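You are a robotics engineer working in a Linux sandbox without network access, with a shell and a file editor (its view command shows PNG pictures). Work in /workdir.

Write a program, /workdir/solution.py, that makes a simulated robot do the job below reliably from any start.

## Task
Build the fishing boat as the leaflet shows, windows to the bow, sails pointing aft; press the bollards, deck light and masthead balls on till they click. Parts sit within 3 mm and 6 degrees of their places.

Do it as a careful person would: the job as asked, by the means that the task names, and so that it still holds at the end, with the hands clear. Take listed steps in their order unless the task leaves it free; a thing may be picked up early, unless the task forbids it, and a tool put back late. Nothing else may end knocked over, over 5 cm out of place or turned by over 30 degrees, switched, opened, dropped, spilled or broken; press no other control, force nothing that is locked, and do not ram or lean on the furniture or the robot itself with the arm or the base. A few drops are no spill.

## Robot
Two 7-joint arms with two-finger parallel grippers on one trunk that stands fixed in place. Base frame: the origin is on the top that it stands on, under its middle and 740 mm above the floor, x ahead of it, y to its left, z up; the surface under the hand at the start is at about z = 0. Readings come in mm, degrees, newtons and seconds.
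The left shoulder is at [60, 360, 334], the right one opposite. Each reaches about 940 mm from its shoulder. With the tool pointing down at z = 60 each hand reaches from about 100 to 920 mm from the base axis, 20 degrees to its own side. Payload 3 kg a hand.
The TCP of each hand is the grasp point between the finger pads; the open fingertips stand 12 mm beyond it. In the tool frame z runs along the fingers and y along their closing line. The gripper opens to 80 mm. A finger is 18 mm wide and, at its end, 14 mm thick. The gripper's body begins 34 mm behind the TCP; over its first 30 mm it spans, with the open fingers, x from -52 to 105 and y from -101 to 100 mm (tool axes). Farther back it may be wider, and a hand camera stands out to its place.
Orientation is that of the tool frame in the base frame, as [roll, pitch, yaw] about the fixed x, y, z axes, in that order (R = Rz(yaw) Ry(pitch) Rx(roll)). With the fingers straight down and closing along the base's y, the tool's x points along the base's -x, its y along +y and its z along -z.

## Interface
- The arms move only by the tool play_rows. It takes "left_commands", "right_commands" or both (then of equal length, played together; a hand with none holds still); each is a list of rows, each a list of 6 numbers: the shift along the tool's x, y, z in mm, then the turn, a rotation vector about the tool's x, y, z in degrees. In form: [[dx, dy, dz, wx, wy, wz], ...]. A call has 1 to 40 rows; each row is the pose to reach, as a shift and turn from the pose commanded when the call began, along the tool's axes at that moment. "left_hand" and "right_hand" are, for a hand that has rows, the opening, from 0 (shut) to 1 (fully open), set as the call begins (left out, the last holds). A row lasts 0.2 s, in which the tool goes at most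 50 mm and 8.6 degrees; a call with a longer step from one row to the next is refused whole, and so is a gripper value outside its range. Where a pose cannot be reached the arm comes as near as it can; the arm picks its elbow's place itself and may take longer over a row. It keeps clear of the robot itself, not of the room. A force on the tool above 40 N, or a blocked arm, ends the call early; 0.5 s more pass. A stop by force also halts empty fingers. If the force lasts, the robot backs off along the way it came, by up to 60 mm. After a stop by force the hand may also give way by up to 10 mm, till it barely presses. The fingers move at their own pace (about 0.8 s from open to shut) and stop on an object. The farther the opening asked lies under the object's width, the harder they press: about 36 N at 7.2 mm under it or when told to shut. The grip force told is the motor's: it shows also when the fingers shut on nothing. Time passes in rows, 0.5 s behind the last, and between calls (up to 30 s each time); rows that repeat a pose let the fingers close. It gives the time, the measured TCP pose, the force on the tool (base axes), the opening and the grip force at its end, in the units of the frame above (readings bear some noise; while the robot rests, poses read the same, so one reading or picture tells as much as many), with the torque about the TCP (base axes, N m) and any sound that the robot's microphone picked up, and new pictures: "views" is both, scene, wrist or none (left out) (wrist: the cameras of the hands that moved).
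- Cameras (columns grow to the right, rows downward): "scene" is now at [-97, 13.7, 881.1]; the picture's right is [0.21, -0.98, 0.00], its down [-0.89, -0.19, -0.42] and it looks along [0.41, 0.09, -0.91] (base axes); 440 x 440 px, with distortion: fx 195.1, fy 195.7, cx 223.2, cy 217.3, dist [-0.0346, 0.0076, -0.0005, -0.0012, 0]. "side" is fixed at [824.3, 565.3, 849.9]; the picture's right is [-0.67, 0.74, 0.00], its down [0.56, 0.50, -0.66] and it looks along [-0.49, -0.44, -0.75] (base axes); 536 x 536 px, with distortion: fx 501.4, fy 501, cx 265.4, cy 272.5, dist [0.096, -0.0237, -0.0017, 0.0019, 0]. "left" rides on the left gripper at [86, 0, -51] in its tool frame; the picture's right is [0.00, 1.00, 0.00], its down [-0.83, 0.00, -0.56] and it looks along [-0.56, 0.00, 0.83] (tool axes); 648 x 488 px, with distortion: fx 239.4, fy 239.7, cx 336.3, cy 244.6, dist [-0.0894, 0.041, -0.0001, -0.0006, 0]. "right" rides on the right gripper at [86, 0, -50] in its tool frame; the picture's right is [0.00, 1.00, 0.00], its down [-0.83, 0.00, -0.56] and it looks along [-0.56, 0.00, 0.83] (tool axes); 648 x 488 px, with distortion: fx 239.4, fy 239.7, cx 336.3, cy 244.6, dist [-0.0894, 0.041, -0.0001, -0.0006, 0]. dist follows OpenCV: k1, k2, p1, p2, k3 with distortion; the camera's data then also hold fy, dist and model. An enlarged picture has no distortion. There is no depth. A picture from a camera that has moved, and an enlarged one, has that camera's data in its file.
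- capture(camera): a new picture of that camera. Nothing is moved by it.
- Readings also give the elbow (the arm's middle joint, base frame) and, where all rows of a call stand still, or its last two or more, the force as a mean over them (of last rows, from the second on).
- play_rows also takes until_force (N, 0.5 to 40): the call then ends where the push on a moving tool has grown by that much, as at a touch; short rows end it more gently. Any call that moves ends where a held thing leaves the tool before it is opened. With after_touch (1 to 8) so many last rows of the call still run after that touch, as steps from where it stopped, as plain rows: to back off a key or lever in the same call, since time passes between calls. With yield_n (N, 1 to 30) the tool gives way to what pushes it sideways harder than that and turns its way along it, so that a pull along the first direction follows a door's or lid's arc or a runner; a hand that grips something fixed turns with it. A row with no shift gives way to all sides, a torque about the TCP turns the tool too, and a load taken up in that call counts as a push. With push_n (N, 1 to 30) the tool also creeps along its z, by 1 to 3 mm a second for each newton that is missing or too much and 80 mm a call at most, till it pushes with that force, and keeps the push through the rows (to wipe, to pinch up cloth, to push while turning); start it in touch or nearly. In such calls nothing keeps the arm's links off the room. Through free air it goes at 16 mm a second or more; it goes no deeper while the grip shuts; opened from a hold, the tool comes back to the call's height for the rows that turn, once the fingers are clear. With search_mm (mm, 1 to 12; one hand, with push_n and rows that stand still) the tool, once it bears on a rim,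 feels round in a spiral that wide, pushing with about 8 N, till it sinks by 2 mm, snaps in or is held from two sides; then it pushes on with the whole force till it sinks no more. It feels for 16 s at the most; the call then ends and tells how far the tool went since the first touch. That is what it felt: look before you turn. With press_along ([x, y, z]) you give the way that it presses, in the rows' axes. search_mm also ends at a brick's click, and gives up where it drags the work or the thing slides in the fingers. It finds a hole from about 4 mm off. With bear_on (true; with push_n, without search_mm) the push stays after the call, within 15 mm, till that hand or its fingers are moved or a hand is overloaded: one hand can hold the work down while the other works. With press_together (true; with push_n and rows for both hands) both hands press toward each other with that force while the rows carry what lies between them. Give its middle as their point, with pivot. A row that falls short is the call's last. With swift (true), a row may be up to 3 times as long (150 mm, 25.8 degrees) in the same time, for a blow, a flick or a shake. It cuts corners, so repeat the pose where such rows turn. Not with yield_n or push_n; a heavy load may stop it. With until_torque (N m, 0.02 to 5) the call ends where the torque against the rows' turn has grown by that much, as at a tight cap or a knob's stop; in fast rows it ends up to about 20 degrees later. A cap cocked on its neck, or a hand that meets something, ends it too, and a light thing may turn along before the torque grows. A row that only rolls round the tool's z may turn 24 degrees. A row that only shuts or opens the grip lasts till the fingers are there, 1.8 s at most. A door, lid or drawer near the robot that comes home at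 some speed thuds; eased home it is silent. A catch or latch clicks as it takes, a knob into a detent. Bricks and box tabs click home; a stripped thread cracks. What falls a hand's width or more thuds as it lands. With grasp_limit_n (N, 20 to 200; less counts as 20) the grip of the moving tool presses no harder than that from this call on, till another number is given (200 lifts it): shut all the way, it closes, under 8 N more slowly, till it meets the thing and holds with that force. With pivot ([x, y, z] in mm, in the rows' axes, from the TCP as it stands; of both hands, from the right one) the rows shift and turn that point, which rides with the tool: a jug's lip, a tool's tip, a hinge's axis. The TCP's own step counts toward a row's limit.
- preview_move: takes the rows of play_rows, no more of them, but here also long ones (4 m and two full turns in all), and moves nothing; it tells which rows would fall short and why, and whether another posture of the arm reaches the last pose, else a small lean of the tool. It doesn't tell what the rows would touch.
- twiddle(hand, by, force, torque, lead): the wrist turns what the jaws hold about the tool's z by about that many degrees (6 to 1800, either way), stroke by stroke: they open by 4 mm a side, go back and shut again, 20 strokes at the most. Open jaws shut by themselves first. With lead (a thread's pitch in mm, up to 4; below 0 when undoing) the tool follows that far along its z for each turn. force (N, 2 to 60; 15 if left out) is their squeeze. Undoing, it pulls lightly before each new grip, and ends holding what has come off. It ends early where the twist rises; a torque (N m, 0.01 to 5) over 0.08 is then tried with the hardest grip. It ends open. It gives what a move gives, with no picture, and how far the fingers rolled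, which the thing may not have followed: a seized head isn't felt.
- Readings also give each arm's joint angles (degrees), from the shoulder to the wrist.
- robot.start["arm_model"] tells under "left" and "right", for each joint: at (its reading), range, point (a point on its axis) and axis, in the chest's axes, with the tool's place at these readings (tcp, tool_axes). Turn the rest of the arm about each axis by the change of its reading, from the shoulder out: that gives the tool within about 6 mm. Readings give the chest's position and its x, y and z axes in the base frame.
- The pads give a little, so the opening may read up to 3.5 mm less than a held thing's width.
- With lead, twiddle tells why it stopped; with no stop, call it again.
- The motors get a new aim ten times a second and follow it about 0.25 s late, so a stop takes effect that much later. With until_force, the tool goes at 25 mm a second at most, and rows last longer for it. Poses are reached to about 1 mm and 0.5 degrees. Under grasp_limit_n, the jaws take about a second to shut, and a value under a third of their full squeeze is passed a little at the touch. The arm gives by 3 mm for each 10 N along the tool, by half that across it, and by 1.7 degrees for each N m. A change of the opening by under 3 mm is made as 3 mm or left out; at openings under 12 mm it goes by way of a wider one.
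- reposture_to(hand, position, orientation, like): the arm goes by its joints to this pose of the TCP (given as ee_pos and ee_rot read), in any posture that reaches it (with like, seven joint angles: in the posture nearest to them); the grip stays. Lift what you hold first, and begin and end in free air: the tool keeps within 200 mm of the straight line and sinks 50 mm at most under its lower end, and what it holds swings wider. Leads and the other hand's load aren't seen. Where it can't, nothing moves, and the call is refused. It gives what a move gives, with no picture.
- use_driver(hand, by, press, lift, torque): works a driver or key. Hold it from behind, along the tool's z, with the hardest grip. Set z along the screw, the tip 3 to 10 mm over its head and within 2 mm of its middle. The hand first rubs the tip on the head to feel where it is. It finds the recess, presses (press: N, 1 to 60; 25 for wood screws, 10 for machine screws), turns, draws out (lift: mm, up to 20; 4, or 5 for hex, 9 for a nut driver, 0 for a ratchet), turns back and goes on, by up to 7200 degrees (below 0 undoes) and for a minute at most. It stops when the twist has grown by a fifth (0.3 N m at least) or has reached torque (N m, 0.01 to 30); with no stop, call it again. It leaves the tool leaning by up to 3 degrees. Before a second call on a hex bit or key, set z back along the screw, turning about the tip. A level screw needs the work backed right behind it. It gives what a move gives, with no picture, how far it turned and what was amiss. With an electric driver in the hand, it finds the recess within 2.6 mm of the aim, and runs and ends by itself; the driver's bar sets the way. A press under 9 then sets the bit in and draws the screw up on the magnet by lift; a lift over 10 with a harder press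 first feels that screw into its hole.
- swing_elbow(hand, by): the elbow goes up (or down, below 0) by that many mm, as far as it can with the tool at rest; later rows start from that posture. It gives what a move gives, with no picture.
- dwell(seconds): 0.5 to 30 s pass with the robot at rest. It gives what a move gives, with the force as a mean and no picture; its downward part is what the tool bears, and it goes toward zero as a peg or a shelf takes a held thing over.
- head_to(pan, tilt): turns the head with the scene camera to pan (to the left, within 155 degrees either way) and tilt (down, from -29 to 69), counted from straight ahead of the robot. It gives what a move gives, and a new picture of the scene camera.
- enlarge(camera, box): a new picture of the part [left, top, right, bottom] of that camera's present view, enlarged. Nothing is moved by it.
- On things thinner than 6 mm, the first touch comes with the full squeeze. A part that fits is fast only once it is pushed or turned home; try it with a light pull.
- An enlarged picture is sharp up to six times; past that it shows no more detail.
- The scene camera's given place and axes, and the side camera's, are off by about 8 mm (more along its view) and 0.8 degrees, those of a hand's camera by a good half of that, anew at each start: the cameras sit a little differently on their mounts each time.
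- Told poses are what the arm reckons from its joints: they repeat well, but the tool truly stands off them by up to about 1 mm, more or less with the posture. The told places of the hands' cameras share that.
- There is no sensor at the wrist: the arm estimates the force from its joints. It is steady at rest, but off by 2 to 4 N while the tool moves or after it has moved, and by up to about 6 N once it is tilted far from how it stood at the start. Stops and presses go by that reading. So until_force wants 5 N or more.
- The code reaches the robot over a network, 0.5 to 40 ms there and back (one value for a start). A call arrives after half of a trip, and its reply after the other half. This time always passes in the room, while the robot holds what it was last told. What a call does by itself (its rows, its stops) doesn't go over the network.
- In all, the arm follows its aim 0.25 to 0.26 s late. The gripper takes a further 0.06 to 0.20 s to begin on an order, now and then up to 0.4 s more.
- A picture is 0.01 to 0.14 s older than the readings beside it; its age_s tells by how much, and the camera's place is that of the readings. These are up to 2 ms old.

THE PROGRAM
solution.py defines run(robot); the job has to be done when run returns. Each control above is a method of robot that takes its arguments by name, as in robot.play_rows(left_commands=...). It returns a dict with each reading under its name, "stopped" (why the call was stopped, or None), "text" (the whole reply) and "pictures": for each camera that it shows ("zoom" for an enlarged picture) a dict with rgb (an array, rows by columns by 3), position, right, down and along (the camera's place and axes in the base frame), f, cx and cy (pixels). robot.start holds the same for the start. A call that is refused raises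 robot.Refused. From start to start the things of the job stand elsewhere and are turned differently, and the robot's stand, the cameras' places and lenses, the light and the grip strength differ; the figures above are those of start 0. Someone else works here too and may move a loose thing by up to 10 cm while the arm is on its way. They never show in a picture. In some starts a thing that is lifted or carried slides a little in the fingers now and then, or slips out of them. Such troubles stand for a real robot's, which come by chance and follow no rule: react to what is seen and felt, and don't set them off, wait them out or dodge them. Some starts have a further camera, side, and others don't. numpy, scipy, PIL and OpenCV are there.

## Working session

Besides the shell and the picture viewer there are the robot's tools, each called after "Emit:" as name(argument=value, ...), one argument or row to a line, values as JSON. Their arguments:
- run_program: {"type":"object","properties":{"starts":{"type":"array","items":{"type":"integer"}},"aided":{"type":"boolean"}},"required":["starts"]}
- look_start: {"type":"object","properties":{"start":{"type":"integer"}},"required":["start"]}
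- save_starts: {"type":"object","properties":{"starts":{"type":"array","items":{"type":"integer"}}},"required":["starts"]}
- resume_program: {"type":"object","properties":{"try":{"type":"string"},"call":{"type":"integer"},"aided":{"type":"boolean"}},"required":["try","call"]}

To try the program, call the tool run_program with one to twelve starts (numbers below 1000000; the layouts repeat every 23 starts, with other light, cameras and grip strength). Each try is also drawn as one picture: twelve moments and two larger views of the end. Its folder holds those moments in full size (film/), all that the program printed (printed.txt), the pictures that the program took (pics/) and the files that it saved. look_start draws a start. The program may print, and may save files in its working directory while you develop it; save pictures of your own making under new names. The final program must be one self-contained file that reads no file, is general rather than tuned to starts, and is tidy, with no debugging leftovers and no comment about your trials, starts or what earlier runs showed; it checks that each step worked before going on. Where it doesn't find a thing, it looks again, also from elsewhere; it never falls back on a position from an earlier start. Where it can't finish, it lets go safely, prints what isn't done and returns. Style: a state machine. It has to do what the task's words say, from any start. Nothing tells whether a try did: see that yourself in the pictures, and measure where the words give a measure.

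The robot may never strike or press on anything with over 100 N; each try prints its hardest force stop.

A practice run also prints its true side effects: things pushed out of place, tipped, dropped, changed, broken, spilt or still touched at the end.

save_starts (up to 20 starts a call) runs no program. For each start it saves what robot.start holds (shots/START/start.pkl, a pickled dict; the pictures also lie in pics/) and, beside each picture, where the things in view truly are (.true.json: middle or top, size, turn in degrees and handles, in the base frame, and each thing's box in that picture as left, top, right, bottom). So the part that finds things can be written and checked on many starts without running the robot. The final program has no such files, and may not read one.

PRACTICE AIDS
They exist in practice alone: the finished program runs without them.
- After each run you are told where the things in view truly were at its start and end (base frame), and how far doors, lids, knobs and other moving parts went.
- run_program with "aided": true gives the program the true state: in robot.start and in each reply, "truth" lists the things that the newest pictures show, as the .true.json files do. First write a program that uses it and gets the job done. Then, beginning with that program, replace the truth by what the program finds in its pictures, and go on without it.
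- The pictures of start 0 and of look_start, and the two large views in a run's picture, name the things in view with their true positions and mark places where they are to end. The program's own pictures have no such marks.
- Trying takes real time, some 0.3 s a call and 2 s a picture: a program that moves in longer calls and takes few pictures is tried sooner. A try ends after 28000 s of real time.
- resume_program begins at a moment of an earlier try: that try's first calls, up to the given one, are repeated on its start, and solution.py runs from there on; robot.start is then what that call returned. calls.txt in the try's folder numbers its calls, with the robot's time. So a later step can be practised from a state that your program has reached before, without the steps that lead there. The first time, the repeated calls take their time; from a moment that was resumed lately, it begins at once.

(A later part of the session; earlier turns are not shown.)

```bash
cd /workdir && cat src/h_hand.py; cat dev/tail.py dev/opt.py
```

```text
# ---------------------------------------------------------------- moving and looking

NARROWEST_VIEW = 36.0       # the radius that an enlarged picture covers at least
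STANDSTILL = [[0.0] * 6]
PRESS_STEP = 1.4            # adds about 3 N against something hard


class Trouble(Exception):
    """Something did not go as planned."""


class Blocked(Trouble):
    """A move could not be planned, was refused, or did not arrive."""


class Slipped(Trouble):
    """The held part has left the fingers."""

    def __init__(self, hand):
        super().__init__(f"a part slipped out of the {hand.name} hand")
        self.hand = hand


class Hand:
    """One arm with its gripper and camera. Every reply of the robot keeps the world's postures up to date."""

    def __init__(self, robot, world, arm):
        self.robot, self.world, self.arm, self.name = robot, world, arm, arm.name
        self.correction = np.eye(4)     # from the camera's pose as told to its true one
        self.green = TABLE_GREEN        # the table's colour in its latest pictures
        self.load = None                # the part held
        self.grip = None                # the tool's pose in that part's axes
        self.held_width = 0.0           # the opening just after it was gripped
        self.clicked = False            # whether a click was heard since
        self.way_out = -np.inf          # while the fingers are among things: the height to go straight back to
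        self.idle_force = np.zeros(3)   # what the force reads with nothing touched
        self.note(robot.start)
        self.mount = inverse(self.pose) @ View(robot.start["pictures"][self.name]).told
        self.lens = robot.start["pictures"][self.name]

    def note(self, reply):
        self.force = np.array(reply[f"{self.name}_ft_force"], float)
        self.clicked |= any(word in str(reply.get("heard")) for word in ("snap", "click"))
        turn = Rotation.from_euler("xyz", reply[f"{self.name}_ee_rot"], degrees=True)
        self.stand(frame(reply[f"{self.name}_ee_pos"], rotation=turn.as_matrix()))
        self.world.postures[self.arm] = np.array(reply[f"{self.name}_joint angles"], float)
        self.world.openings[self.arm] = float(reply[f"{self.name}_grip_width"])
        if self.load and self.opening < self.held_width - 3.5:
            raise Slipped(self)
        return reply

    def stand(self, pose):
        self.pose = pose
        if self.load:
            self.load.put(pose @ inverse(self.grip))

    @property
    def opening(self):
        return self.world.openings[self.arm]

    def call(self, control, **arguments):
        try:
            return getattr(self.robot, control)(**arguments)
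        except self.robot.Refused as refusal:
            raise Blocked(str(refusal)) from refusal

    def spheres(self):
        """The arm with what it holds."""
        points = carry(inverse(self.grip), self.load.shape.surface(16)) if self.load else []
        held = np.array([(TOOL, point, 1, 0, 5, 0) for point in points], SPHERE)
        return np.concatenate([self.arm.opened(self.opening), held])

    def travel(self, posture):
        """Goes to a posture along a route that keeps clear of the world, and by another where the robot refuses."""
        if np.abs(posture - self.world.postures[self.arm]).max() < 5 and gap(self.pose, self.arm.tool(posture)) < 2:
            return
        for _ in range(4):
            route = Router(self.world, self.arm, posture, self.spheres(), [self.load]).find()
            if route is None:
                break
            if all(self.swing(goal) for goal in route):
                return
        raise Blocked(f"no free way for the {self.name} arm")

    def swing(self, goal):
        """Goes straight in the joints, by stages; tells whether the robot took them all."""
        start = self.world.postures[self.arm]
        line = np.linspace(start, goal, 2 + int(np.abs(goal - start)[:6].max() / 12.5))[1:]
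        while len(line):
            stages = dict.fromkeys(min(stage, len(line) - 1) for stage in (3, 1, 5))
            taken = next((stage for stage in stages if self.reposture(line[stage])), None)
            if taken is None:
                self.world.refused[self.arm].append(line[min(1, len(line) - 1)])
                return False
            line = line[taken + 1:]
        return True

    def reposture(self, q):
        """Goes to a posture near by; tells whether the robot took it."""
        pose, before = self.arm.tool(q), self.world.postures[self.arm]
        orientation = Rotation.from_matrix(pose[:3, :3]).as_euler("xyz", degrees=True)
        try:
            reply = self.robot.reposture_to(hand=self.name, position=pose[:3, 3].tolist(),
                                            orientation=orientation.tolist(), like=q.tolist())
        except self.robot.Refused:
            return False
        self.world.trails[self.arm] = [*self.world.trails[self.arm][-5:], before]
        self.note(reply)
        if gap(self.pose, pose) > 8:
            self.world.refused[self.arm].append(q)
            raise Blocked(f"the {self.name} arm stopped on its way: {reply['stopped']}")
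        return True

    def rows(self, goal, step):
        way = inverse(self.pose) @ goal
        whole = np.r_[way[:3, 3], spin_of(way)]
        count = math.ceil(max(np.linalg.norm(whole[:3]) / step, np.linalg.norm(whole[3:]) / 6, 1))
        return np.linspace(0, whole, min(count, 40) + 1)[1:].tolist()

    def play(self, rows, opening=None, **options):
        options[f"{self.name}_commands"] = rows
        if opening is not None:
            options[f"{self.name}_hand"] = float(np.clip(opening / 80, 0, 1))
        return self.note(self.call("play_rows", **options))

    def glide(self, goal, step=20.0, opening=None, **options):
        """Goes in a straight line, `step` mm a row; tells whether it arrived."""
        self.play(self.rows(goal, step), opening, **options)
        return gap(self.pose, goal) < 2

    def dive(self):
        """Notes the height from which it is going down among things."""
        self.way_out = self.pose[2, 3]

    def grasp(self, part, pose, hold):
        """Shuts the fingers on a part that lies at that pose; tells whether they hold something of its width."""
        astray = six_of(inverse(pose @ hold["stance"]) @ self.pose)
        self.play(STANDSTILL, 0)
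        if not -4.5 < self.opening - hold["width"] < 3:
            return False
        self.grip = hold["grip"] @ nudge(astray * [1, 0, 1, 0, 1, 0])
        self.load, self.held_width, self.clicked = part, self.opening, False
        self.stand(self.pose)
        return True

    def release(self, opening):
        self.load = None
        self.play(STANDSTILL, opening)

    def let_go(self, opening, pose, parent=None):
        """Leaves the held part at that pose, and goes straight up to the height that it came from."""
        self.load.put(pose, parent)
        self.release(opening)
        self.withdraw()

    def withdraw(self, **options):
        """Goes straight up out from among things; tells whether it got there."""
        rise, self.way_out = max(self.way_out - self.pose[2, 3], 0), -np.inf
        return rise < 1 or self.glide(shifted(self.pose, rise * UP), 12, **options)

    def tare(self):
        """Notes what the force reads after a free move downwards."""
        self.idle_force = self.force

    def jog(self, shift):
        self.play([[*(shift @ self.pose[:3, :3]), 0.0, 0.0, 0.0]])

    def press(self, force, travel):
        """Pushes down by small steps till it hears a click, reaches that force or has sunk that far; then eases off.

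        It gives way to the sideways force that comes from the arm's bending.
        """
        start = aim = self.pose[2, 3]
        for _ in range(26):
            push = self.force - self.idle_force
            if self.clicked or push[2] > force or start - self.pose[2, 3] > travel:
                break
            self.jog([*(0.15 * push[:2]), -PRESS_STEP])
            aim -= PRESS_STEP
        self.jog(0.8 * max(self.pose[2, 3] - aim, 0) * UP)

    def look(self, points=None, margin=0.0):
        """A picture: the camera's whole view, or the part of it that shows base-frame points with a margin."""
        if points is None:
            picture = self.call("capture", camera=self.name)["pictures"][self.name]
        else:
            whole, points = View(self.lens), np.atleast_2d(points)
            whole.pose = self.pose @ self.mount @ self.correction
            ways = circle(1, 0, count=4) @ whole.pose[:3, :3].T
            pixels = whole.project(np.r_[(points[:, None] + margin * ways).reshape(-1, 3),
                                         points.mean(0) + NARROWEST_VIEW * ways])
            size = whole.size * np.clip(np.max(np.ptp(pixels, axis=0) / whole.size), 1 / 6, 1)
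            corner = np.clip((pixels.min(0) + pixels.max(0) - size) / 2, 0, whole.size - size)
            box = np.r_[corner, corner + size].round().astype(int).tolist()
            picture = self.call("enlarge", camera=self.name, box=box)["pictures"]["zoom"]
        view = View(picture, self.correction)
        view.tool = view.told @ inverse(self.mount)
        view.robot = [(PALM, view.tool), self.world.beads(self.arm, False), self.world.beads(self.world.other(self.arm)),
                      *((FINGER, view.tool @ pose) for pose in finger_poses(self.opening))]
        self.stand(view.tool)
        return view.balance(self.green)

# ======== development harness
import pickle, time, traceback, json, sys
np.set_printoptions(precision=1,suppress=True,linewidth=220)
OPT=dict(stop=None)
_print=print
LOG=None
def print(*a,**k):
    if LOG is None: _print(*a,**k)
    else: _print(*a,file=LOG); LOG.flush()
NOTES=[]
class Rec:
    def __init__(s,robot):
        s._r=robot; s.Refused=robot.Refused; s.start=robot.start; s.n=0; s.t=robot.start['time']; s.truth=robot.start.get('truth')
        s.f=open('calls.pkl','wb') if not hasattr(type(robot),'offline') else None
        s._dump('start',{},robot.start)
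    def _dump(s,name,k,r):
        if s.f is None: return
        if isinstance(r,dict):
            r=dict(r); r['pictures']={c:{a:b for a,b in p.items() if a!='rgb'} for c,p in r.get('pictures',{}).items()}
        pickle.dump((s.n,name,k,r),s.f); s.f.flush()
    def __getattr__(s,name):
        fn=getattr(s._r,name)
        def call(**k):
            s.n+=1
            try: r=fn(**k)
            except s.Refused as e:
                s._dump(name,k,str(e)); print(f'   [{s.n}] REFUSED',name,e); raise
            s._dump(name,k,r); s.t=r.get('time',s.t)
            if r.get('truth'): s.truth=r['truth']
            if name=='play_rows':
                h='left' if 'left_commands' in k else 'right'
                o={a:b for a,b in k.items() if not a.endswith('commands')}; rows=k[h+'_commands']
                extra=[l for l in r['text'].split('\n') if not l.startswith(('left_','right_','time','chest','head pan','left joints','right joints','stops so far'))]
                print(f'   [{s.n}] {h[0]} rows{len(rows)}',np.array(rows[-1]),' '.join(f'{a}={np.round(b,2)}' for a,b in o.items()),'->',r[h+'_ee_pos'],'F',r[h+'_ft_force'],'w',r[h+'_grip_width'],r[h+'_grip_force'],' '.join(extra)[:330])
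            elif r.get('stopped'): print(f'   [{s.n}] STOPPED',name,r['stopped'])
            return r
        return call
REC=None
def say(*a): print(f'[{REC.n}]',*a)
def pp(P): return 'None' if P is None else '(%.2f %.2f %.2f | yaw %.1f lean %.1f)'%(*P[:3,3],yaw_of(P),lean_of(P))
def kname(k):
    return next((s.name for s in STEPS if s.kind is k),None) or {id(HULL):'hull',id(RACK):'rack',id(LEAFLET):'leaflet'}.get(id(k),'?')
def spy(owner,name,show):
    fn=owner[name] if isinstance(owner,dict) else getattr(owner,name)
    def w(*a,**k):
        t0=time.process_time(); r=fn(*a,**k); m=show(r,*a,**k)
        if m: say(f'  {name}:',m,'%.1fs'%(time.process_time()-t0))
        return r
    if isinstance(owner,dict): owner[name]=w
    else: setattr(owner,name,w)
G=globals()
def sg(r): return f'{kname(r.kind)} {pp(r.pose)} cover {r.cover:.2f} share {r.share:.2f}'
spy(G,'examine',lambda r,*a,**k:sg(r) if r.cover>0 else None)
spy(G,'ringed',lambda r,*a:f'{r:.2f}')
spy(G,'settle',lambda r,*a,**k:sg(r) if r.kind in(HULL,RACK,LEAFLET) else None)
spy(G,'calibrate',lambda r,h,*a:f'{h.name} {pp(r)} corr {np.round(h.correction[:3,3],2).tolist()} {np.round(spin_of(h.correction),2).tolist()} mount {np.round(h.mount[:3,3],2).tolist()}')
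spy(Router,'find',lambda r,s:f'{s.arm.name} '+('NONE' if r is None else f'{len(r)} legs p{s.patience:.1f} to {np.round(s.ends[1])} tcp {np.round(s.tools[1][:3,3])}'))
def find_route(*a): return Router(*a).find()
spy(Scout,'track',lambda r,s,v,t:None if r is None else f'{kname(t.kind)} {r} {pp(t.pose)}')
spy(Scout,'identify',lambda r,s,h,p,rad:f'{p} r{rad:.0f} '+('' if r else 'STRANGER'))
spy(Scout,'next_target',lambda r,s,*a:f'{r} missing {[k.name for k,p in s.world.parts.items() if p.pose is None]}')
def tr(r):
    if r is None: return 'NONE'
    g=r.hold['grip']; return f'{"ASIDE "+kname(r.part.kind)+" " if r.targets.aside else ""}{r.pick.arm.name} cost {r.cost:.1f} (pick {r.pick.cost:.1f} place {r.place.cost:.1f}) w{r.hold["width"]:.0f}/{r.hold["opening"]:.0f} grip {g[:3,3]}{(six_of(inverse(g)@r.hold["stance"]).round().astype(int).tolist()) if r.targets.aside else ""} tilt {slant(g):.0f} slant {slant(r.pick.pose):.0f}/{slant(r.place.pose):.0f} q {np.round(r.pick.posture)} -> {np.round(r.place.posture)} z {r.place.pose[2,3]:.0f} idle {r.idle[0]:.0f}'
spy(Planner,'transfer',lambda r,*a,**k:tr(r))
_tri=Scout.triangulate
def _t(views,part,pose):
    r=_tri(views,part,pose); say('  triangulate:',len(views),pp(r[0]),'share %.2f'%r[1],'in tool',np.round((inverse(views[-1].tool)@r[0])[:3,3],2).tolist()); return r
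Scout.triangulate=staticmethod(_t)
spy(Scout,'find_again',lambda r,s,h,p:pp(p.pose))
_mg=Scout.measure_grip
def _m(s,h,**k):
    g=h.grip; t0=time.process_time(); r=_mg(s,h,**k); P=h.load.pose; Q=h.pose@inverse(g); pads=(h.pose@PAD_MIDDLE)[:3,3]; y=h.pose[:3,1]; x=unit(np.cross(y,UP)); A=np.c_[x,y,np.cross(x,y)]
    d=P@inverse(Q); G['MG']=six=np.r_[(carry(d,pads)-pads)@A,spin_of(d)@A]
    say('  measure_grip:',np.round(six,1).tolist(),'share',' '.join('%.2f'%f[1] for f in r or []),'part',pp(P),'%.1fs'%(time.process_time()-t0)); return r
Scout.measure_grip=_m
spy(Scout,'measure_seat',lambda r,s,*a:f'{pp(r)} hull {pp(s.world.hull.pose)}')
spy(Scout,'measure_fitted',lambda r,s,h,st:f'{len(h)} cover {r.cover:.2f} share {r.share:.2f} off {np.round(s.world.parts[st].local[:3,3]-st.seat,2).tolist()} {np.round(spin_of(s.world.parts[st].local),1).tolist()}')
def snapshot(b):
    W=b.world; names={id(p):s.name for s,p in W.parts.items()}; names.update({id(W.hull):'hull',id(W.rack):'rack',id(W.leaflet):'leaflet'})
    L=lambda P:None if P is None else np.asarray(P).tolist()
    return dict(things={names[id(t)]:(L(t.local),names.get(id(t.parent))) for t in [W.hull,W.rack,W.leaflet,*W.parts.values()]},table=L(W.table),clutter=[L(c.shape.solids[0]) for c in W.clutter],
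        hands={h.name:dict(correction=L(h.correction),mount=L(h.mount),green=L(h.green),q=L(W.postures[h.arm]),grip=L(h.grip),load=names.get(id(h.load))) for h in b.hands.values()},strangers=[(L(p),float(r)) for p,r in b.scout.strangers],head=L(b.scout.head_correction),bare=np.packbits(b.scout.bare).tobytes().hex(),
        done=[s.name for s in STEPS if s not in getattr(b,'todo',STEPS)],call=REC.n)
def restore(W,d):
    by={s.name:p for s,p in W.parts.items()}; by.update(hull=W.hull,rack=W.rack,leaflet=W.leaflet)
    for n,(P,par) in d['things'].items(): by[n].local=None if P is None else np.array(P); by[n].parent=by.get(par)
    W.table=np.array(d['table']); W.clutter=[fixture([np.array(c)]) for c in d['clutter']]; W.unknown=0.0
    return by
EV=None
def state_of(b):
    W=b.world; d=snapshot(b); d.pop('bare'); d['open']={a.name:W.openings[a] for a in W.arms}; d['hand']=b.hand and b.hand.name; d['step']=b.todo[0].name if b.todo else None
    d['tumbled']=[kname(k) for k in b.scout.tumbled]
    if b.transfer: d['planned']=b.transfer.hold['grip'].copy(); d['part']=next(s.name for s,p in W.parts.items() if p is b.transfer.part)
    return d
_look=Hand.look
def look(h,*a,**k):
    v=_look(h,*a,**k); v.call=REC.n
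    if EV: pickle.dump(dict(what='look',by=h.name,state=G.get('STATE'),green=v.green,caller=[f.name for f in traceback.extract_stack(limit=6)],**state_of(B)),EV); EV.flush()
    return v
Hand.look=look
def watch_states():
    for st in State:
        if st is State.DONE: continue
        def make(name,fn):
            def w(b):
                step=b.todo[0].name if getattr(b,'todo',None) else ''
                say('==',name,step,'t=%.0f'%REC.t); G['STATE']=name
                if name=='plan' and REC.f:
                    open('snaps.jsonl','a').write(json.dumps(snapshot(b))+'\n')
                    if not getattr(b,'shown',0):
                        b.shown=1
                        for s,p in b.world.parts.items(): print('     ',s.name,pp(p.pose))
                        print('      table',b.world.table.ravel(),'clutter',[(c.shape.low,c.shape.high) for c in b.world.clutter])
                if OPT['stop'] and OPT['stop'](name,step): return State.DONE
                try: return fn(b)
                except Trouble as e: say('BLOCKED',e); NOTES.append(f'[{REC.n}] {name}: {e}'[:110]); raise
            return w
        setattr(Builder,st.name.lower(),make(st.name.lower(),getattr(Builder,st.name.lower())))
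watch_states()
def run(robot):
    global REC,LOG,EV
    REC=Rec(robot); t0=time.time()
    if REC.f: LOG=open('log.txt','w'); EV=open('events.pkl','wb')
    b=G['B']=Builder(REC)
    try:
        if OPT.get('resume'):
            d=OPT['resume']; by=restore(b.world,d); REC.n=d['call']
            for h in b.hands.values():
                e=d['hands'][h.name]; h.correction,h.mount,h.green=(np.array(e[k]) for k in('correction','mount','green'))
                if e['load']: h.load,h.grip=by[e['load']],np.array(e['grip'])
            b.scout.strangers=[(np.array(p),r) for p,r in d['strangers']]; b.scout.head_correction=np.array(d['head']); b.uncalibrated=[]; b.scout.bare=np.unpackbits(np.frombuffer(bytes.fromhex(d['bare']),np.uint8))[:len(b.scout.bare)]>0; b.overview=b.scout.head_view(robot.start['pictures']['scene']) if 'scene' in robot.start['pictures'] else None
            b.todo=[s for s in STEPS if s.name not in d['done']]
            b.run(State.PLAN)
        else: b.run()
    except Exception:
        if hasattr(type(robot),'offline'): raise
        print(traceback.format_exc()); NOTES.append('CRASH '+traceback.format_exc()[-300:])
    say('END sim %.0f real %.0f cpu %.0f'%(REC.t,time.time()-t0,time.process_time()))
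    _print('left',len(b.todo),'real %.0f'%(time.time()-t0),'|',len(NOTES),'; '.join(NOTES[-4:]))
OPT['stop']=None
ATTEMPTS=14
```

```bash
cd /workdir && cat dev/seg.sh; bash dev/seg.sh 22_3 44 54 | cut -c1-260; ls runs/022_start3/pics | head -70 | tail -30
```

```text
#!/bin/bash
# seg.sh RUN_START from to : compact log lines between two call numbers
d=$(ls -d /workdir/runs/$(printf %03d ${1%_*})_start${1#*_}); python3 - "$d/log.txt" $2 $3 "$4" <<'PY'
import sys,re
f,a,b,pat=sys.argv[1],int(sys.argv[2]),int(sys.argv[3]),sys.argv[4]
for l in open(f):
    m=re.match(r'\s*\[(\d+)\]',l)
    if m and a<=int(m[1])<=b and not re.search('examine|ringed|find:|track:|settle',l) and (not pat or re.search(pat,l)):
        l=re.sub(r'-?0\.0\b(?!\d)','0',l); l=re.sub(r'\s+',' ',l).replace('until_force','uf').replace('-0. ','0 ').replace(' 0. ',' 0 '); l=re.sub(r' \d+\.\ds ?$','',l)
        print(l.strip()[:175])
PY
[44] identify: [184. 384.8 12. ] r5
[44] == search winch drum t=39
[44] == plan winch drum t=39
[44] transfer: right cost 7.3 (pick 5.6 place 0.3) w15/27 grip [ 1. 0 16.9] tilt 15 slant 15/15 q [ 47. 32. 6. 110. 8. 51. -148.] -> [ 60. 37. 6. 94. 2. 63. -161.] z 79 idle 0
[44] transfer: right cost 16.1 (pick 11.3 place 3.4) w15/27 grip [-1.9 0 15.4] tilt 28 slant 28/28 q [ 48. 44. 27. 103. 13. 19. 113.] -> [ 67. 28. -2. 113. 43. 45. 63.] z 77 i
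[44] transfer: left cost 8.6 (pick 6.2 place 2.5) w32/44 grip [ 0 -17. 25.9] tilt 15 slant 15/15 q [ 34. 15. 2. 136. 14. 41. -150.] -> [ 53. 5. 0 144. 18. 42. -142.] z 88 idle
[44] transfer: left cost 5.7 (pick 1.5 place 4.3) w44/56 grip [ 0 0. 26.] tilt 0 slant 0/0 q [ 53. 32. 1. 111. -1. 38. -129.] -> [ 61. -4. -7. 158. -1. 26. -35.] z 88 idle 0
[44] transfer: NONE
[44] transfer: ASIDE deckhouse left cost 15.5 (pick 14.5 place 1.0) w54/80 grip [47.3 0 25.8][1, -3, 1, -12, 0, 28] tilt 25 slant 25/25 q [ 43. 38. 30. 119. -32. 7. -187.] -> 
[44] transfer: ASIDE deckhouse left cost 15.2 (pick 14.5 place 0.7) w54/80 grip [47.3 0 25.8][1, -3, 1, -12, 0, 28] tilt 25 slant 25/25 q [ 43. 38. 30. 119. -32. 7. -187.] -> 
[44] transfer: right cost 3.8 (pick 2.0 place 0.4) w25/37 grip [0 0 38.] tilt 0 slant 0/0 q [ 19. 3. -3. 155. 0 22. 1.] -> [ 64. 13. 1. 126. 0 41. -9.] z 126 idle 0
[44] transfer: right cost 5.6 (pick 2.4 place 1.9) w46/58 grip [0 0 32.] tilt 0 slant 0/0 q [ 40. 16. -1. 137. 1. 28. -169.] -> [ 58. 6. 5. 134. -1. 40. -26.] z 120 idle 0
[44] transfer: left cost 12.0 (pick 10.1 place 1.9) w58/70 grip [ 9. 0 14.8] tilt 15 slant 15/15 q [ 22. 39. 54. 134. -61. 22. -175.] -> [ 61. -12. -7. 155. -14. 50. -26.] z 1
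[44] transfer: NONE
[44] transfer: ASIDE deck light right cost 28.3 (pick 13.3 place 13.6) w16/78 grip [-8.4 0 5.7][-1, 25, 1, 3, 0, 3] tilt 111 slant 21/21 q [ 3. 65. 79. 134. -62. 79. -138.] ->
[44] transfer: ASIDE deck light right cost 28.1 (pick 13.3 place 13.5) w16/78 grip [-8.4 0 5.7][-1, 25, 1, 3, 0, 3] tilt 111 slant 21/21 q [ 3. 65. 79. 134. -62. 79. -138.] ->
[44] transfer: left cost 4.0 (pick 2.5 place 1.5) w13/25 grip [0 0 14.5] tilt 0 slant 0/0 q [ -11. 3. 12. 161. -3. 15. -192.] -> [ 47. -18. -1. 162. 0 36. -133.] z 142 idle 0
[44] transfer: NONE
[44] transfer: NONE
[44] transfer: right cost 5.9 (pick 3.4 place 1.1) w10/22 grip [ 0 0 116.] tilt 0 slant 0/0 q [135. -22. 2. 163. 1. 39. -73.] -> [ 55. -19. -1. 156. -1. 43. -21.] z 178 idle 0
[44] transfer: left cost 7.5 (pick 5.2 place 2.3) w10/22 grip [ 1. 0 115.9] tilt 15 slant 15/15 q [ 149. 36. -39. 97. 9. 52. -101.] -> [ 39. -31. -1. 162. -3. 64. -5.] z 178 i
[44] transfer: left cost 11.8 (pick 2.7 place 9.1) w19/31 grip [0 0 14.] tilt 0 slant 0/0 q [ 15. 12. -1. 148. 1. 21. -17.] -> [ 61. -6. -1. 141. 0 46. 31.] z 174 idle 0
[44] transfer: left cost 9.8 (pick 7.2 place 2.6) w16/28 grip [ 0 0 86.] tilt 0 slant 0/0 q [ 3. -27. 108. 132. 37. 45. -185.] -> [ 56. -13. 5. 136. 1. 57. -30.] z 187 idle 0
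[44] transfer: left cost 14.3 (pick 7.4 place 6.9) w16/28 grip [ 1. 0 69.9] tilt 15 slant 15/15 q [ 160. 35. -51. 120. 44. 30. -191.] -> [ 43. -41. 1. 160. -11. 72. -42.] z 17
[44] transfer: left cost 4.7 (pick 4.5 place 0.2) w15/27 grip [ 0 0. 14.] tilt 0 slant 0/0 q [ 50. 9. -24. 153. 12. 19. -134.] -> [ 60. -8. 0 140. 0 48. -149.] z 206 idle 0
[44] transfer: left cost 5.9 (pick 4.4 place 1.5) w15/27 grip [ 1. 0 14.8] tilt 15 slant 15/15 q [ -2. 11. -4. 145. -1. 39. -185.] -> [ 39. -33. -1. 160. -3. 68. -185.] z 207 
[44] transfer: NONE
[44] transfer: left cost 1.8 (pick 1.6 place 0.2) w22/34 grip [0 0 17.] tilt 0 slant 0/0 q [ 68. 30. 1. 114. -1. 35. -185.] -> [ 63. 12. 0 137. 0 30. -177.] z 79 idle 0
[44] == approach winch drum t=39
[47] l rows1 [0. 0 0. 0 0. 0.] left_hand=0.42 -> [277.1, -208.7, 91.7] F [0.1, -1.0, -0.5] w 34.5 0
[49] find_again: (277.92 -208.34 -0.00 | yaw 0 lean 0)
[49] == take winch drum t=70
[50] l rows4 [-0.1 -0.8 39.6 0.1 -0.2 0.1] uf=10 -> [277.9, -208.3, 52.4] F [0.1, 0.6, 0.4] w 34.5 0
[51] triangulate: 2 (277.90 -208.25 -0.15 | yaw 105.0 lean 0) share 0.01 in tool [-0.14, -0.07, 52.41]
[51] BLOCKED the part is not where it was
[51] == recover winch drum t=72
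[52] l rows4 [ 0.1 0.1 -39.3 0 0. 0 ] -> [277.6, -208.3, 91.8] F [-0.4, -1.2, -0.4] w 34.5 0.1
[52] == search winch drum t=74
[52] == plan winch drum t=74
[52] transfer: NONE
[52] transfer: left cost 1.4 (pick 1.2 place 0.2) w22/34 grip [0 0 17.] tilt 0 slant 0/0 q [ 68. 30. 1. 114. -1. 35. -185.] -> [ 63. 12. 0 137. 0 30. -177.] z 79 idle 0
[52] == approach winch drum t=74
[53] l rows1 [0. 0 0. 0 0. 0.] left_hand=0.42 -> [277.6, -208.4, 91.7] F [-0.4, -1.2, -0.4] w 34.5 0.1
028_zoom.json
028_zoom.png
035_left.json
035_left.png
036_zoom.json
036_zoom.png
038_left.json
038_left.png
039_zoom.json
039_zoom.png
042_left.json
042_left.png
043_zoom.json
043_zoom.png
044_left.json
044_left.png
045_zoom.json
045_zoom.png
046_zoom.json
046_zoom.png
047_zoom.json
047_zoom.png
048_zoom.json
048_zoom.png
049_zoom.json
049_zoom.png
050_zoom.json
050_zoom.png
055_left.json
055_left.png
```

```bash
cd /workdir && cat src/c_vision.py
```

```text
# ---------------------------------------------------------------- fitting shapes to pictures

FAINT_EDGE = 0.02
TABLE_GREEN = np.array([108.0, 126.0, 100.0])
# Ranges of hue (degrees), saturation and brightness, in a picture balanced so that the table has the colour above.
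PALETTE = {
    "table": [(58, 142, 0.08, 0.37, 0.12, 0.8)],
    "red": [(345, 11, 0.45, 1, 0.12, 1)],
    "orange": [(11, 29, 0.55, 1, 0.12, 1)],
    "gold": [(31, 60, 0.5, 1, 0.1, 1)],
    "wood": [(12, 50, 0.25, 1, 0.08, 1)],
    "moss": [(106, 145, 0.3, 1, 0.06, 0.55)],
    "green": [(112, 145, 0.42, 1, 0.1, 1)],
    "teal": [(150, 195, 0.35, 1, 0.06, 1)],
    "blue": [(200, 250, 0.4, 1, 0.08, 1)],
    "white": [(160, 58, 0, 0.36, 0.3, 1), (0, 359.9, 0, 0.08, 0.3, 1)],
    "black": [(0, 359.9, 0, 1, 0, 0.11), (160, 58, 0, 0.3, 0, 0.38), (0, 359.9, 0, 0.1, 0, 0.38)],
}


class View:
    """One picture with its camera. `told` is the camera's pose as reported, `pose` as calibrated."""

    def __init__(self, picture, correction=np.eye(4)):
        self.rgb = np.ascontiguousarray(picture["rgb"])
        self.size = np.array(self.rgb.shape[1::-1])
        axes = np.array([picture["right"], picture["down"], picture["along"]], float).T
        self.told = frame(picture["position"], rotation=Rotation.from_matrix(axes).as_matrix())
        self.pose = self.told @ correction
        self.focal = np.array([picture["f"], picture.get("fy", picture["f"])], float)
        self.centre = np.array([picture["cx"], picture["cy"]], float) - 0.5
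        self.dist = np.array(picture.get("dist", np.zeros(5)), float)
        self.robot = []         # (shape, pose) of the robot's own parts, which hide things
        self.screens = []       # the same for the things that may stand in front of a shape being fitted
        self.tool = None        # the pose of the hand that carries the camera
        self.green = TABLE_GREEN
        self._hsv, self._masks, self._tensors = None, {}, {}

    def balance(self, green):
        """Takes the picture's colour cast from the table, whose colour in it is about `green`."""
        some = self.rgb[::3, ::3].reshape(-1, 3)
        alike = some[np.ptp(np.log((some + 1.0) / green), axis=1) < 0.1]
        self.green = np.median(alike, 0) if len(alike) > 0.1 * len(some) else green
        even = cv2.GaussianBlur(self.rgb, (0, 0), 0.7) * (TABLE_GREEN / self.green / 255)
        self._hsv, self._masks = cv2.cvtColor(even.astype(np.float32), cv2.COLOR_RGB2HSV), {}
        return self

    def mask(self, *colours):
        """Which pixels have one of these colours."""
        hue, saturation, brightness = self._hsv[..., 0], self._hsv[..., 1], np.minimum(self._hsv[..., 2], 1)
        for colour in set(colours) - set(self._masks):
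            self._masks[colour] = np.any([
                ((hue - first) % 360 <= (last - first) % 360) & (saturation >= pale) & (saturation <= rich)
                & (brightness >= dark) & (brightness <= light)
                for first, last, pale, rich, dark, light in PALETTE[colour]], 0)
        return np.any([self._masks[colour] for colour in colours], 0)

    @property
    def eye(self):
        return self.pose[:3, 3]

    def pixels(self, points):
        """Pixels of points given in the camera's axes."""
        flat = points[..., :2] / np.maximum(points[..., 2:], 1e-3)
        return flat * self._bulge(flat) * self.focal + self.centre

    def _bulge(self, flat):
        r2 = np.minimum(np.sum(flat ** 2, -1, keepdims=True), 5.0)
        return 1 + r2 * (self.dist[0] + r2 * (self.dist[1] + r2 * self.dist[4]))

    def project(self, points):
        """Pixels of points given in the base frame."""
        return self.pixels(carry(inverse(self.pose), points))

    def rays(self, pixels):
        """Base-frame directions of pixels."""
        seen = flat = (np.asarray(pixels, float) - self.centre) / self.focal
        for _ in range(8):
            flat = seen / self._bulge(flat)
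        return np.concatenate([flat, np.ones_like(flat[..., :1])], -1) @ self.pose[:3, :3].T

    def ground(self, pixels, z=0.0):
        """Where the rays through the pixels come down to the height z; far away where they don't."""
        rays = self.rays(pixels)
        return self.eye + rays * (z - self.eye[2]) / np.minimum(rays[..., 2:], -1e-3)

    def within(self, pixels, border=0):
        return np.all((pixels >= border) & (pixels <= self.size - 1 - border), -1)

    def frames(self, points, border=0):
        """Which base-frame points lie in the picture."""
        return self.within(self.project(points), border) & ((points - self.eye) @ self.pose[:3, 2] > 20)

    def shows(self, points, screens=(), margin=0.0):
        """Which base-frame points lie in the picture, hidden neither by the robot nor by those screens."""
        shown = self.frames(points, 3)
        shown[shown] = ~screened(self.eye, points[shown], [*self.robot, *screens], margin)
        return shown

    def sample(self, image, points):
        """An image's values at base-frame points; a point outside the picture gets that of the border."""
        pixels = np.clip(self.project(points).round(), 0, self.size - 1).astype(int)
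        return image[pixels[..., 1], pixels[..., 0]]

    def contrast(self, pixels, normals, blur):
        """How sharply the colour changes across the given lines, less how much it changes along them."""
        if blur not in self._tensors:
            tones = cv2.GaussianBlur(np.log(self.rgb.astype(np.float32) + 40), (0, 0), blur)
            gx, gy = (cv2.Sobel(tones, cv2.CV_32F, *d, scale=blur / 8) for d in ((1, 0), (0, 1)))
            self._tensors[blur] = np.dstack([(gx * gx).sum(2), (gx * gy).sum(2), (gy * gy).sum(2)])
        t = cv2.remap(self._tensors[blur], pixels.astype(np.float32), None, cv2.INTER_LINEAR)
        nx, ny = normals[:, :1], normals[:, 1:]
        across = t[..., 0] * nx * nx + 2 * t[..., 1] * nx * ny + t[..., 2] * ny * ny
        return np.sqrt(np.maximum(across - 2 * (t[..., 0] + t[..., 2] - across), 0))


class Sight:
    """The visible edge points of a shape in one view. `relative` is the shape's pose in the camera's axes."""

    def __init__(self, view, shape, relative, limit=1200):
        eye = inverse(relative)[:3, 3]
        chosen = shape.outline(eye)
        seen = carry(relative, shape.points[chosen])
        chosen = chosen[(seen[:, 2] > 20) & view.within(view.pixels(seen), 4)]
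        chosen = chosen[::1 + len(chosen) // limit]
        chosen = chosen[~shape.hides(eye, shape.points[chosen])]
        placed = carry(view.pose @ relative, shape.points[chosen])
        self.view = view
        self.chosen = chosen[~screened(view.eye, placed, view.robot + view.screens, 0.4)]
        self.points = shape.points[self.chosen]
        self.pixels = self.at(relative)
        along = unit(view.pixels(carry(relative, self.points + 0.1 * shape.tangents[self.chosen])) - self.pixels)
        self.normals = along[:, ::-1] * [1, -1]

    def at(self, relative):
        return self.view.pixels(carry(relative, self.points))

    def edges(self, width):
        """For each point: how far along its normal the best edge lies, and how clear that edge is (0 to 1)."""
        offsets = span(width + 1, 0.5)
        probes = self.pixels[:, None] + offsets[:, None] * self.normals[:, None]
        strength = self.view.contrast(probes, self.normals, 1.0)
        left, mid, right = strength[:, :-2], strength[:, 1:-1], strength[:, 2:]
        clear = mid ** 2 / (mid ** 2 + FAINT_EDGE ** 2) * ((mid > left) & (mid >= right))
        best = np.argmax(clear * np.sqrt(np.sqrt(mid)) * np.exp(-(offsets[1:-1] / width) ** 2), 1)
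        left, mid, right, clear = (a[np.arange(len(best)), best] for a in (left, mid, right, clear))
        between = np.clip(0.25 * (left - right) / np.minimum(left - 2 * mid + right, -1e-9), -0.5, 0.5)
        return offsets[1:-1][best] + between, clear


def sweep(view, shape, colours, poses, reach):
    """Slides each pose over the table to where its silhouette has the colours and its surroundings have not.

    Returns (score, pose) for each, the best first. A score of 1 is a perfect match.
    """
    cell = min(shape.radius / 22, (shape.high - shape.low).min() / 6)
    middle = carry(poses[0], shape.middle)

    def cast(points):
        """Along the rays to the level of the middle, in cells from it."""
        rays = points.reshape(-1, 3) - view.eye
        return (view.eye + rays * (middle[2] - view.eye[2]) / np.minimum(rays[:, 2:], -1) - middle)[:, :2] / cell

    half = min(int(max(np.abs(cast(carry(pose, shape.corners))).max() for pose in poses)) + 6, 120)
    far = math.ceil(reach / cell)
    steps = span(half + far, 1) * cell
    points = middle + grid(steps, steps, [0.0])
    coloured = view.sample(view.mask(*colours), points)
    coloured[coloured] = view.shows(points[coloured], view.screens)
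    image = coloured.reshape(len(steps), -1)
    found = []
    for pose in poses:
        inside = np.zeros((2 * half + 1, 2 * half + 1), np.uint8)
        for rings in shape.solids:
            corners = np.round(8 * (cast(carry(pose, rings))[:, ::-1] + half)).astype(np.int32)
            cv2.fillConvexPoly(inside, cv2.convexHull(corners), 1, shift=3)
        around = cv2.dilate(inside, cv2.getStructuringElement(cv2.MORPH_ELLIPSE, (9, 9))) - inside
        template = inside / max(inside.sum(), 1) - around / max(around.sum(), 1)
        scores = cv2.matchTemplate(image.astype(np.float32), template.astype(np.float32), cv2.TM_CCORR)
        best = np.array(np.unravel_index(scores.argmax(), scores.shape))
        found.append((float(scores.max()), shifted(pose, [*((best - far) * cell), 0])))
    return sorted(found, key=lambda match: -match[0])


def search(view, shape, poses, shifts, odds=1.0):
    """The pose, out of `poses` each moved by each of `shifts`, whose edges match the picture best.

    odds: by how much to weigh the match of each pose (rows) and shift (columns).
    """
    scores, to_camera = np.zeros((len(poses), len(shifts))), inverse(view.pose)
    for k, pose in enumerate(poses):
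        sight = Sight(view, shape, to_camera @ pose, 400)
        if len(sight.points) >= 10:
            probes = view.pixels(carry(to_camera @ pose, sight.points)[:, None] + shifts @ to_camera[:3, :3].T)
            strength = view.contrast(probes, sight.normals, 2.0)
            scores[k] = (strength / (strength + 3 * FAINT_EDGE)).sum(0) / (len(sight.points) + 10)
    best, shift = np.unravel_index(np.argmax((scores + 1e-6) * odds), scores.shape)
    return shifted(poses[best], shifts[shift]) if scores.any() else poses[len(poses) // 2]


def fit(pairs, relatives, spread, widths=(8, 5, 3, 2, 2), start=None):
    """Adjusts parameters until shapes lie on the pictures' edges.

    pairs: (view, shape); relatives(x): each shape's pose in its camera's axes; spread: how far from zero each
    parameter is expected. Returns the parameters and the share of edge points that were found in place.
    """
    spread = np.asarray(spread, float)
    x = np.zeros(len(spread)) if start is None else np.array(start, float)
    share = 0.0
    for width in widths:
        sights = [Sight(view, shape, relative) for (view, shape), relative in zip(pairs, relatives(x))]
        used = [k for k, sight in enumerate(sights) if len(sight.points)]
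        if sum(len(sight.points) for sight in sights) < 12:
            return x, 0.0
        offset, clear = (np.concatenate(c) for c in zip(*(sights[k].edges(width) for k in used)))

        def moved(y):
            poses = relatives(y)
            return np.concatenate([np.sum((sights[k].at(poses[k]) - sights[k].pixels) * sights[k].normals, 1)
                                   for k in used])

        slope = np.stack([moved(x + step) / 0.01 for step in 0.01 * np.eye(len(x))], 1)
        change = np.zeros(len(x))
        for _ in range(5):
            miss = offset - slope @ change
            weight = 0.05 * clear / (1 + (miss / (0.4 * width)) ** 2) ** 2
            change = np.linalg.solve((slope.T * weight) @ slope + np.diag(spread ** -2),
                                     (slope.T * weight) @ offset - x / spread ** 2)
        x = x + change
        share = float(np.mean((np.abs(offset - slope @ change) < 1.3) * clear))
    return x, share


def refine(views, shape, pose, spread, widths=(8, 5, 3, 2, 2), about=(0, 0, 0)):
    """Fits a shape's pose to the views; spread: shift along, and turn about, the base axes at `about`."""
    pivot = frame(carry(pose, about))

    def moved(x):
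        return pivot @ nudge(x) @ inverse(pivot) @ pose

    x, share = fit([(view, shape) for view in views],
                   lambda y: [inverse(view.pose) @ moved(y) for view in views],
                   np.maximum(spread, 1e-3), widths)
    return moved(x), share
```

```bash
cd /workdir && cat > dev/t_tri.py <<'E'
exec(open('/workdir/dev/ev.py').read())
ims=[]
for run,c in (('22_3',51),('22_2',74),('22_9',108)):
    e=at(run,c); b,h,v=stage(e); part=b.by[e['part']]
    v.screens=b.world.screens([part,*b.world.clutter])
    print(run,e['part'],pp(part.pose),v.size,v.focal, len(Sight(v,part.shape,inverse(v.pose)@part.pose).points))
    im=draw(v,[(part.shape,part.pose)],1); ims.append(cv2.resize(im,(480,361)))
sheet(ims,3)
E
python3 dev/t_tri.py
```

```text
(no output)
```

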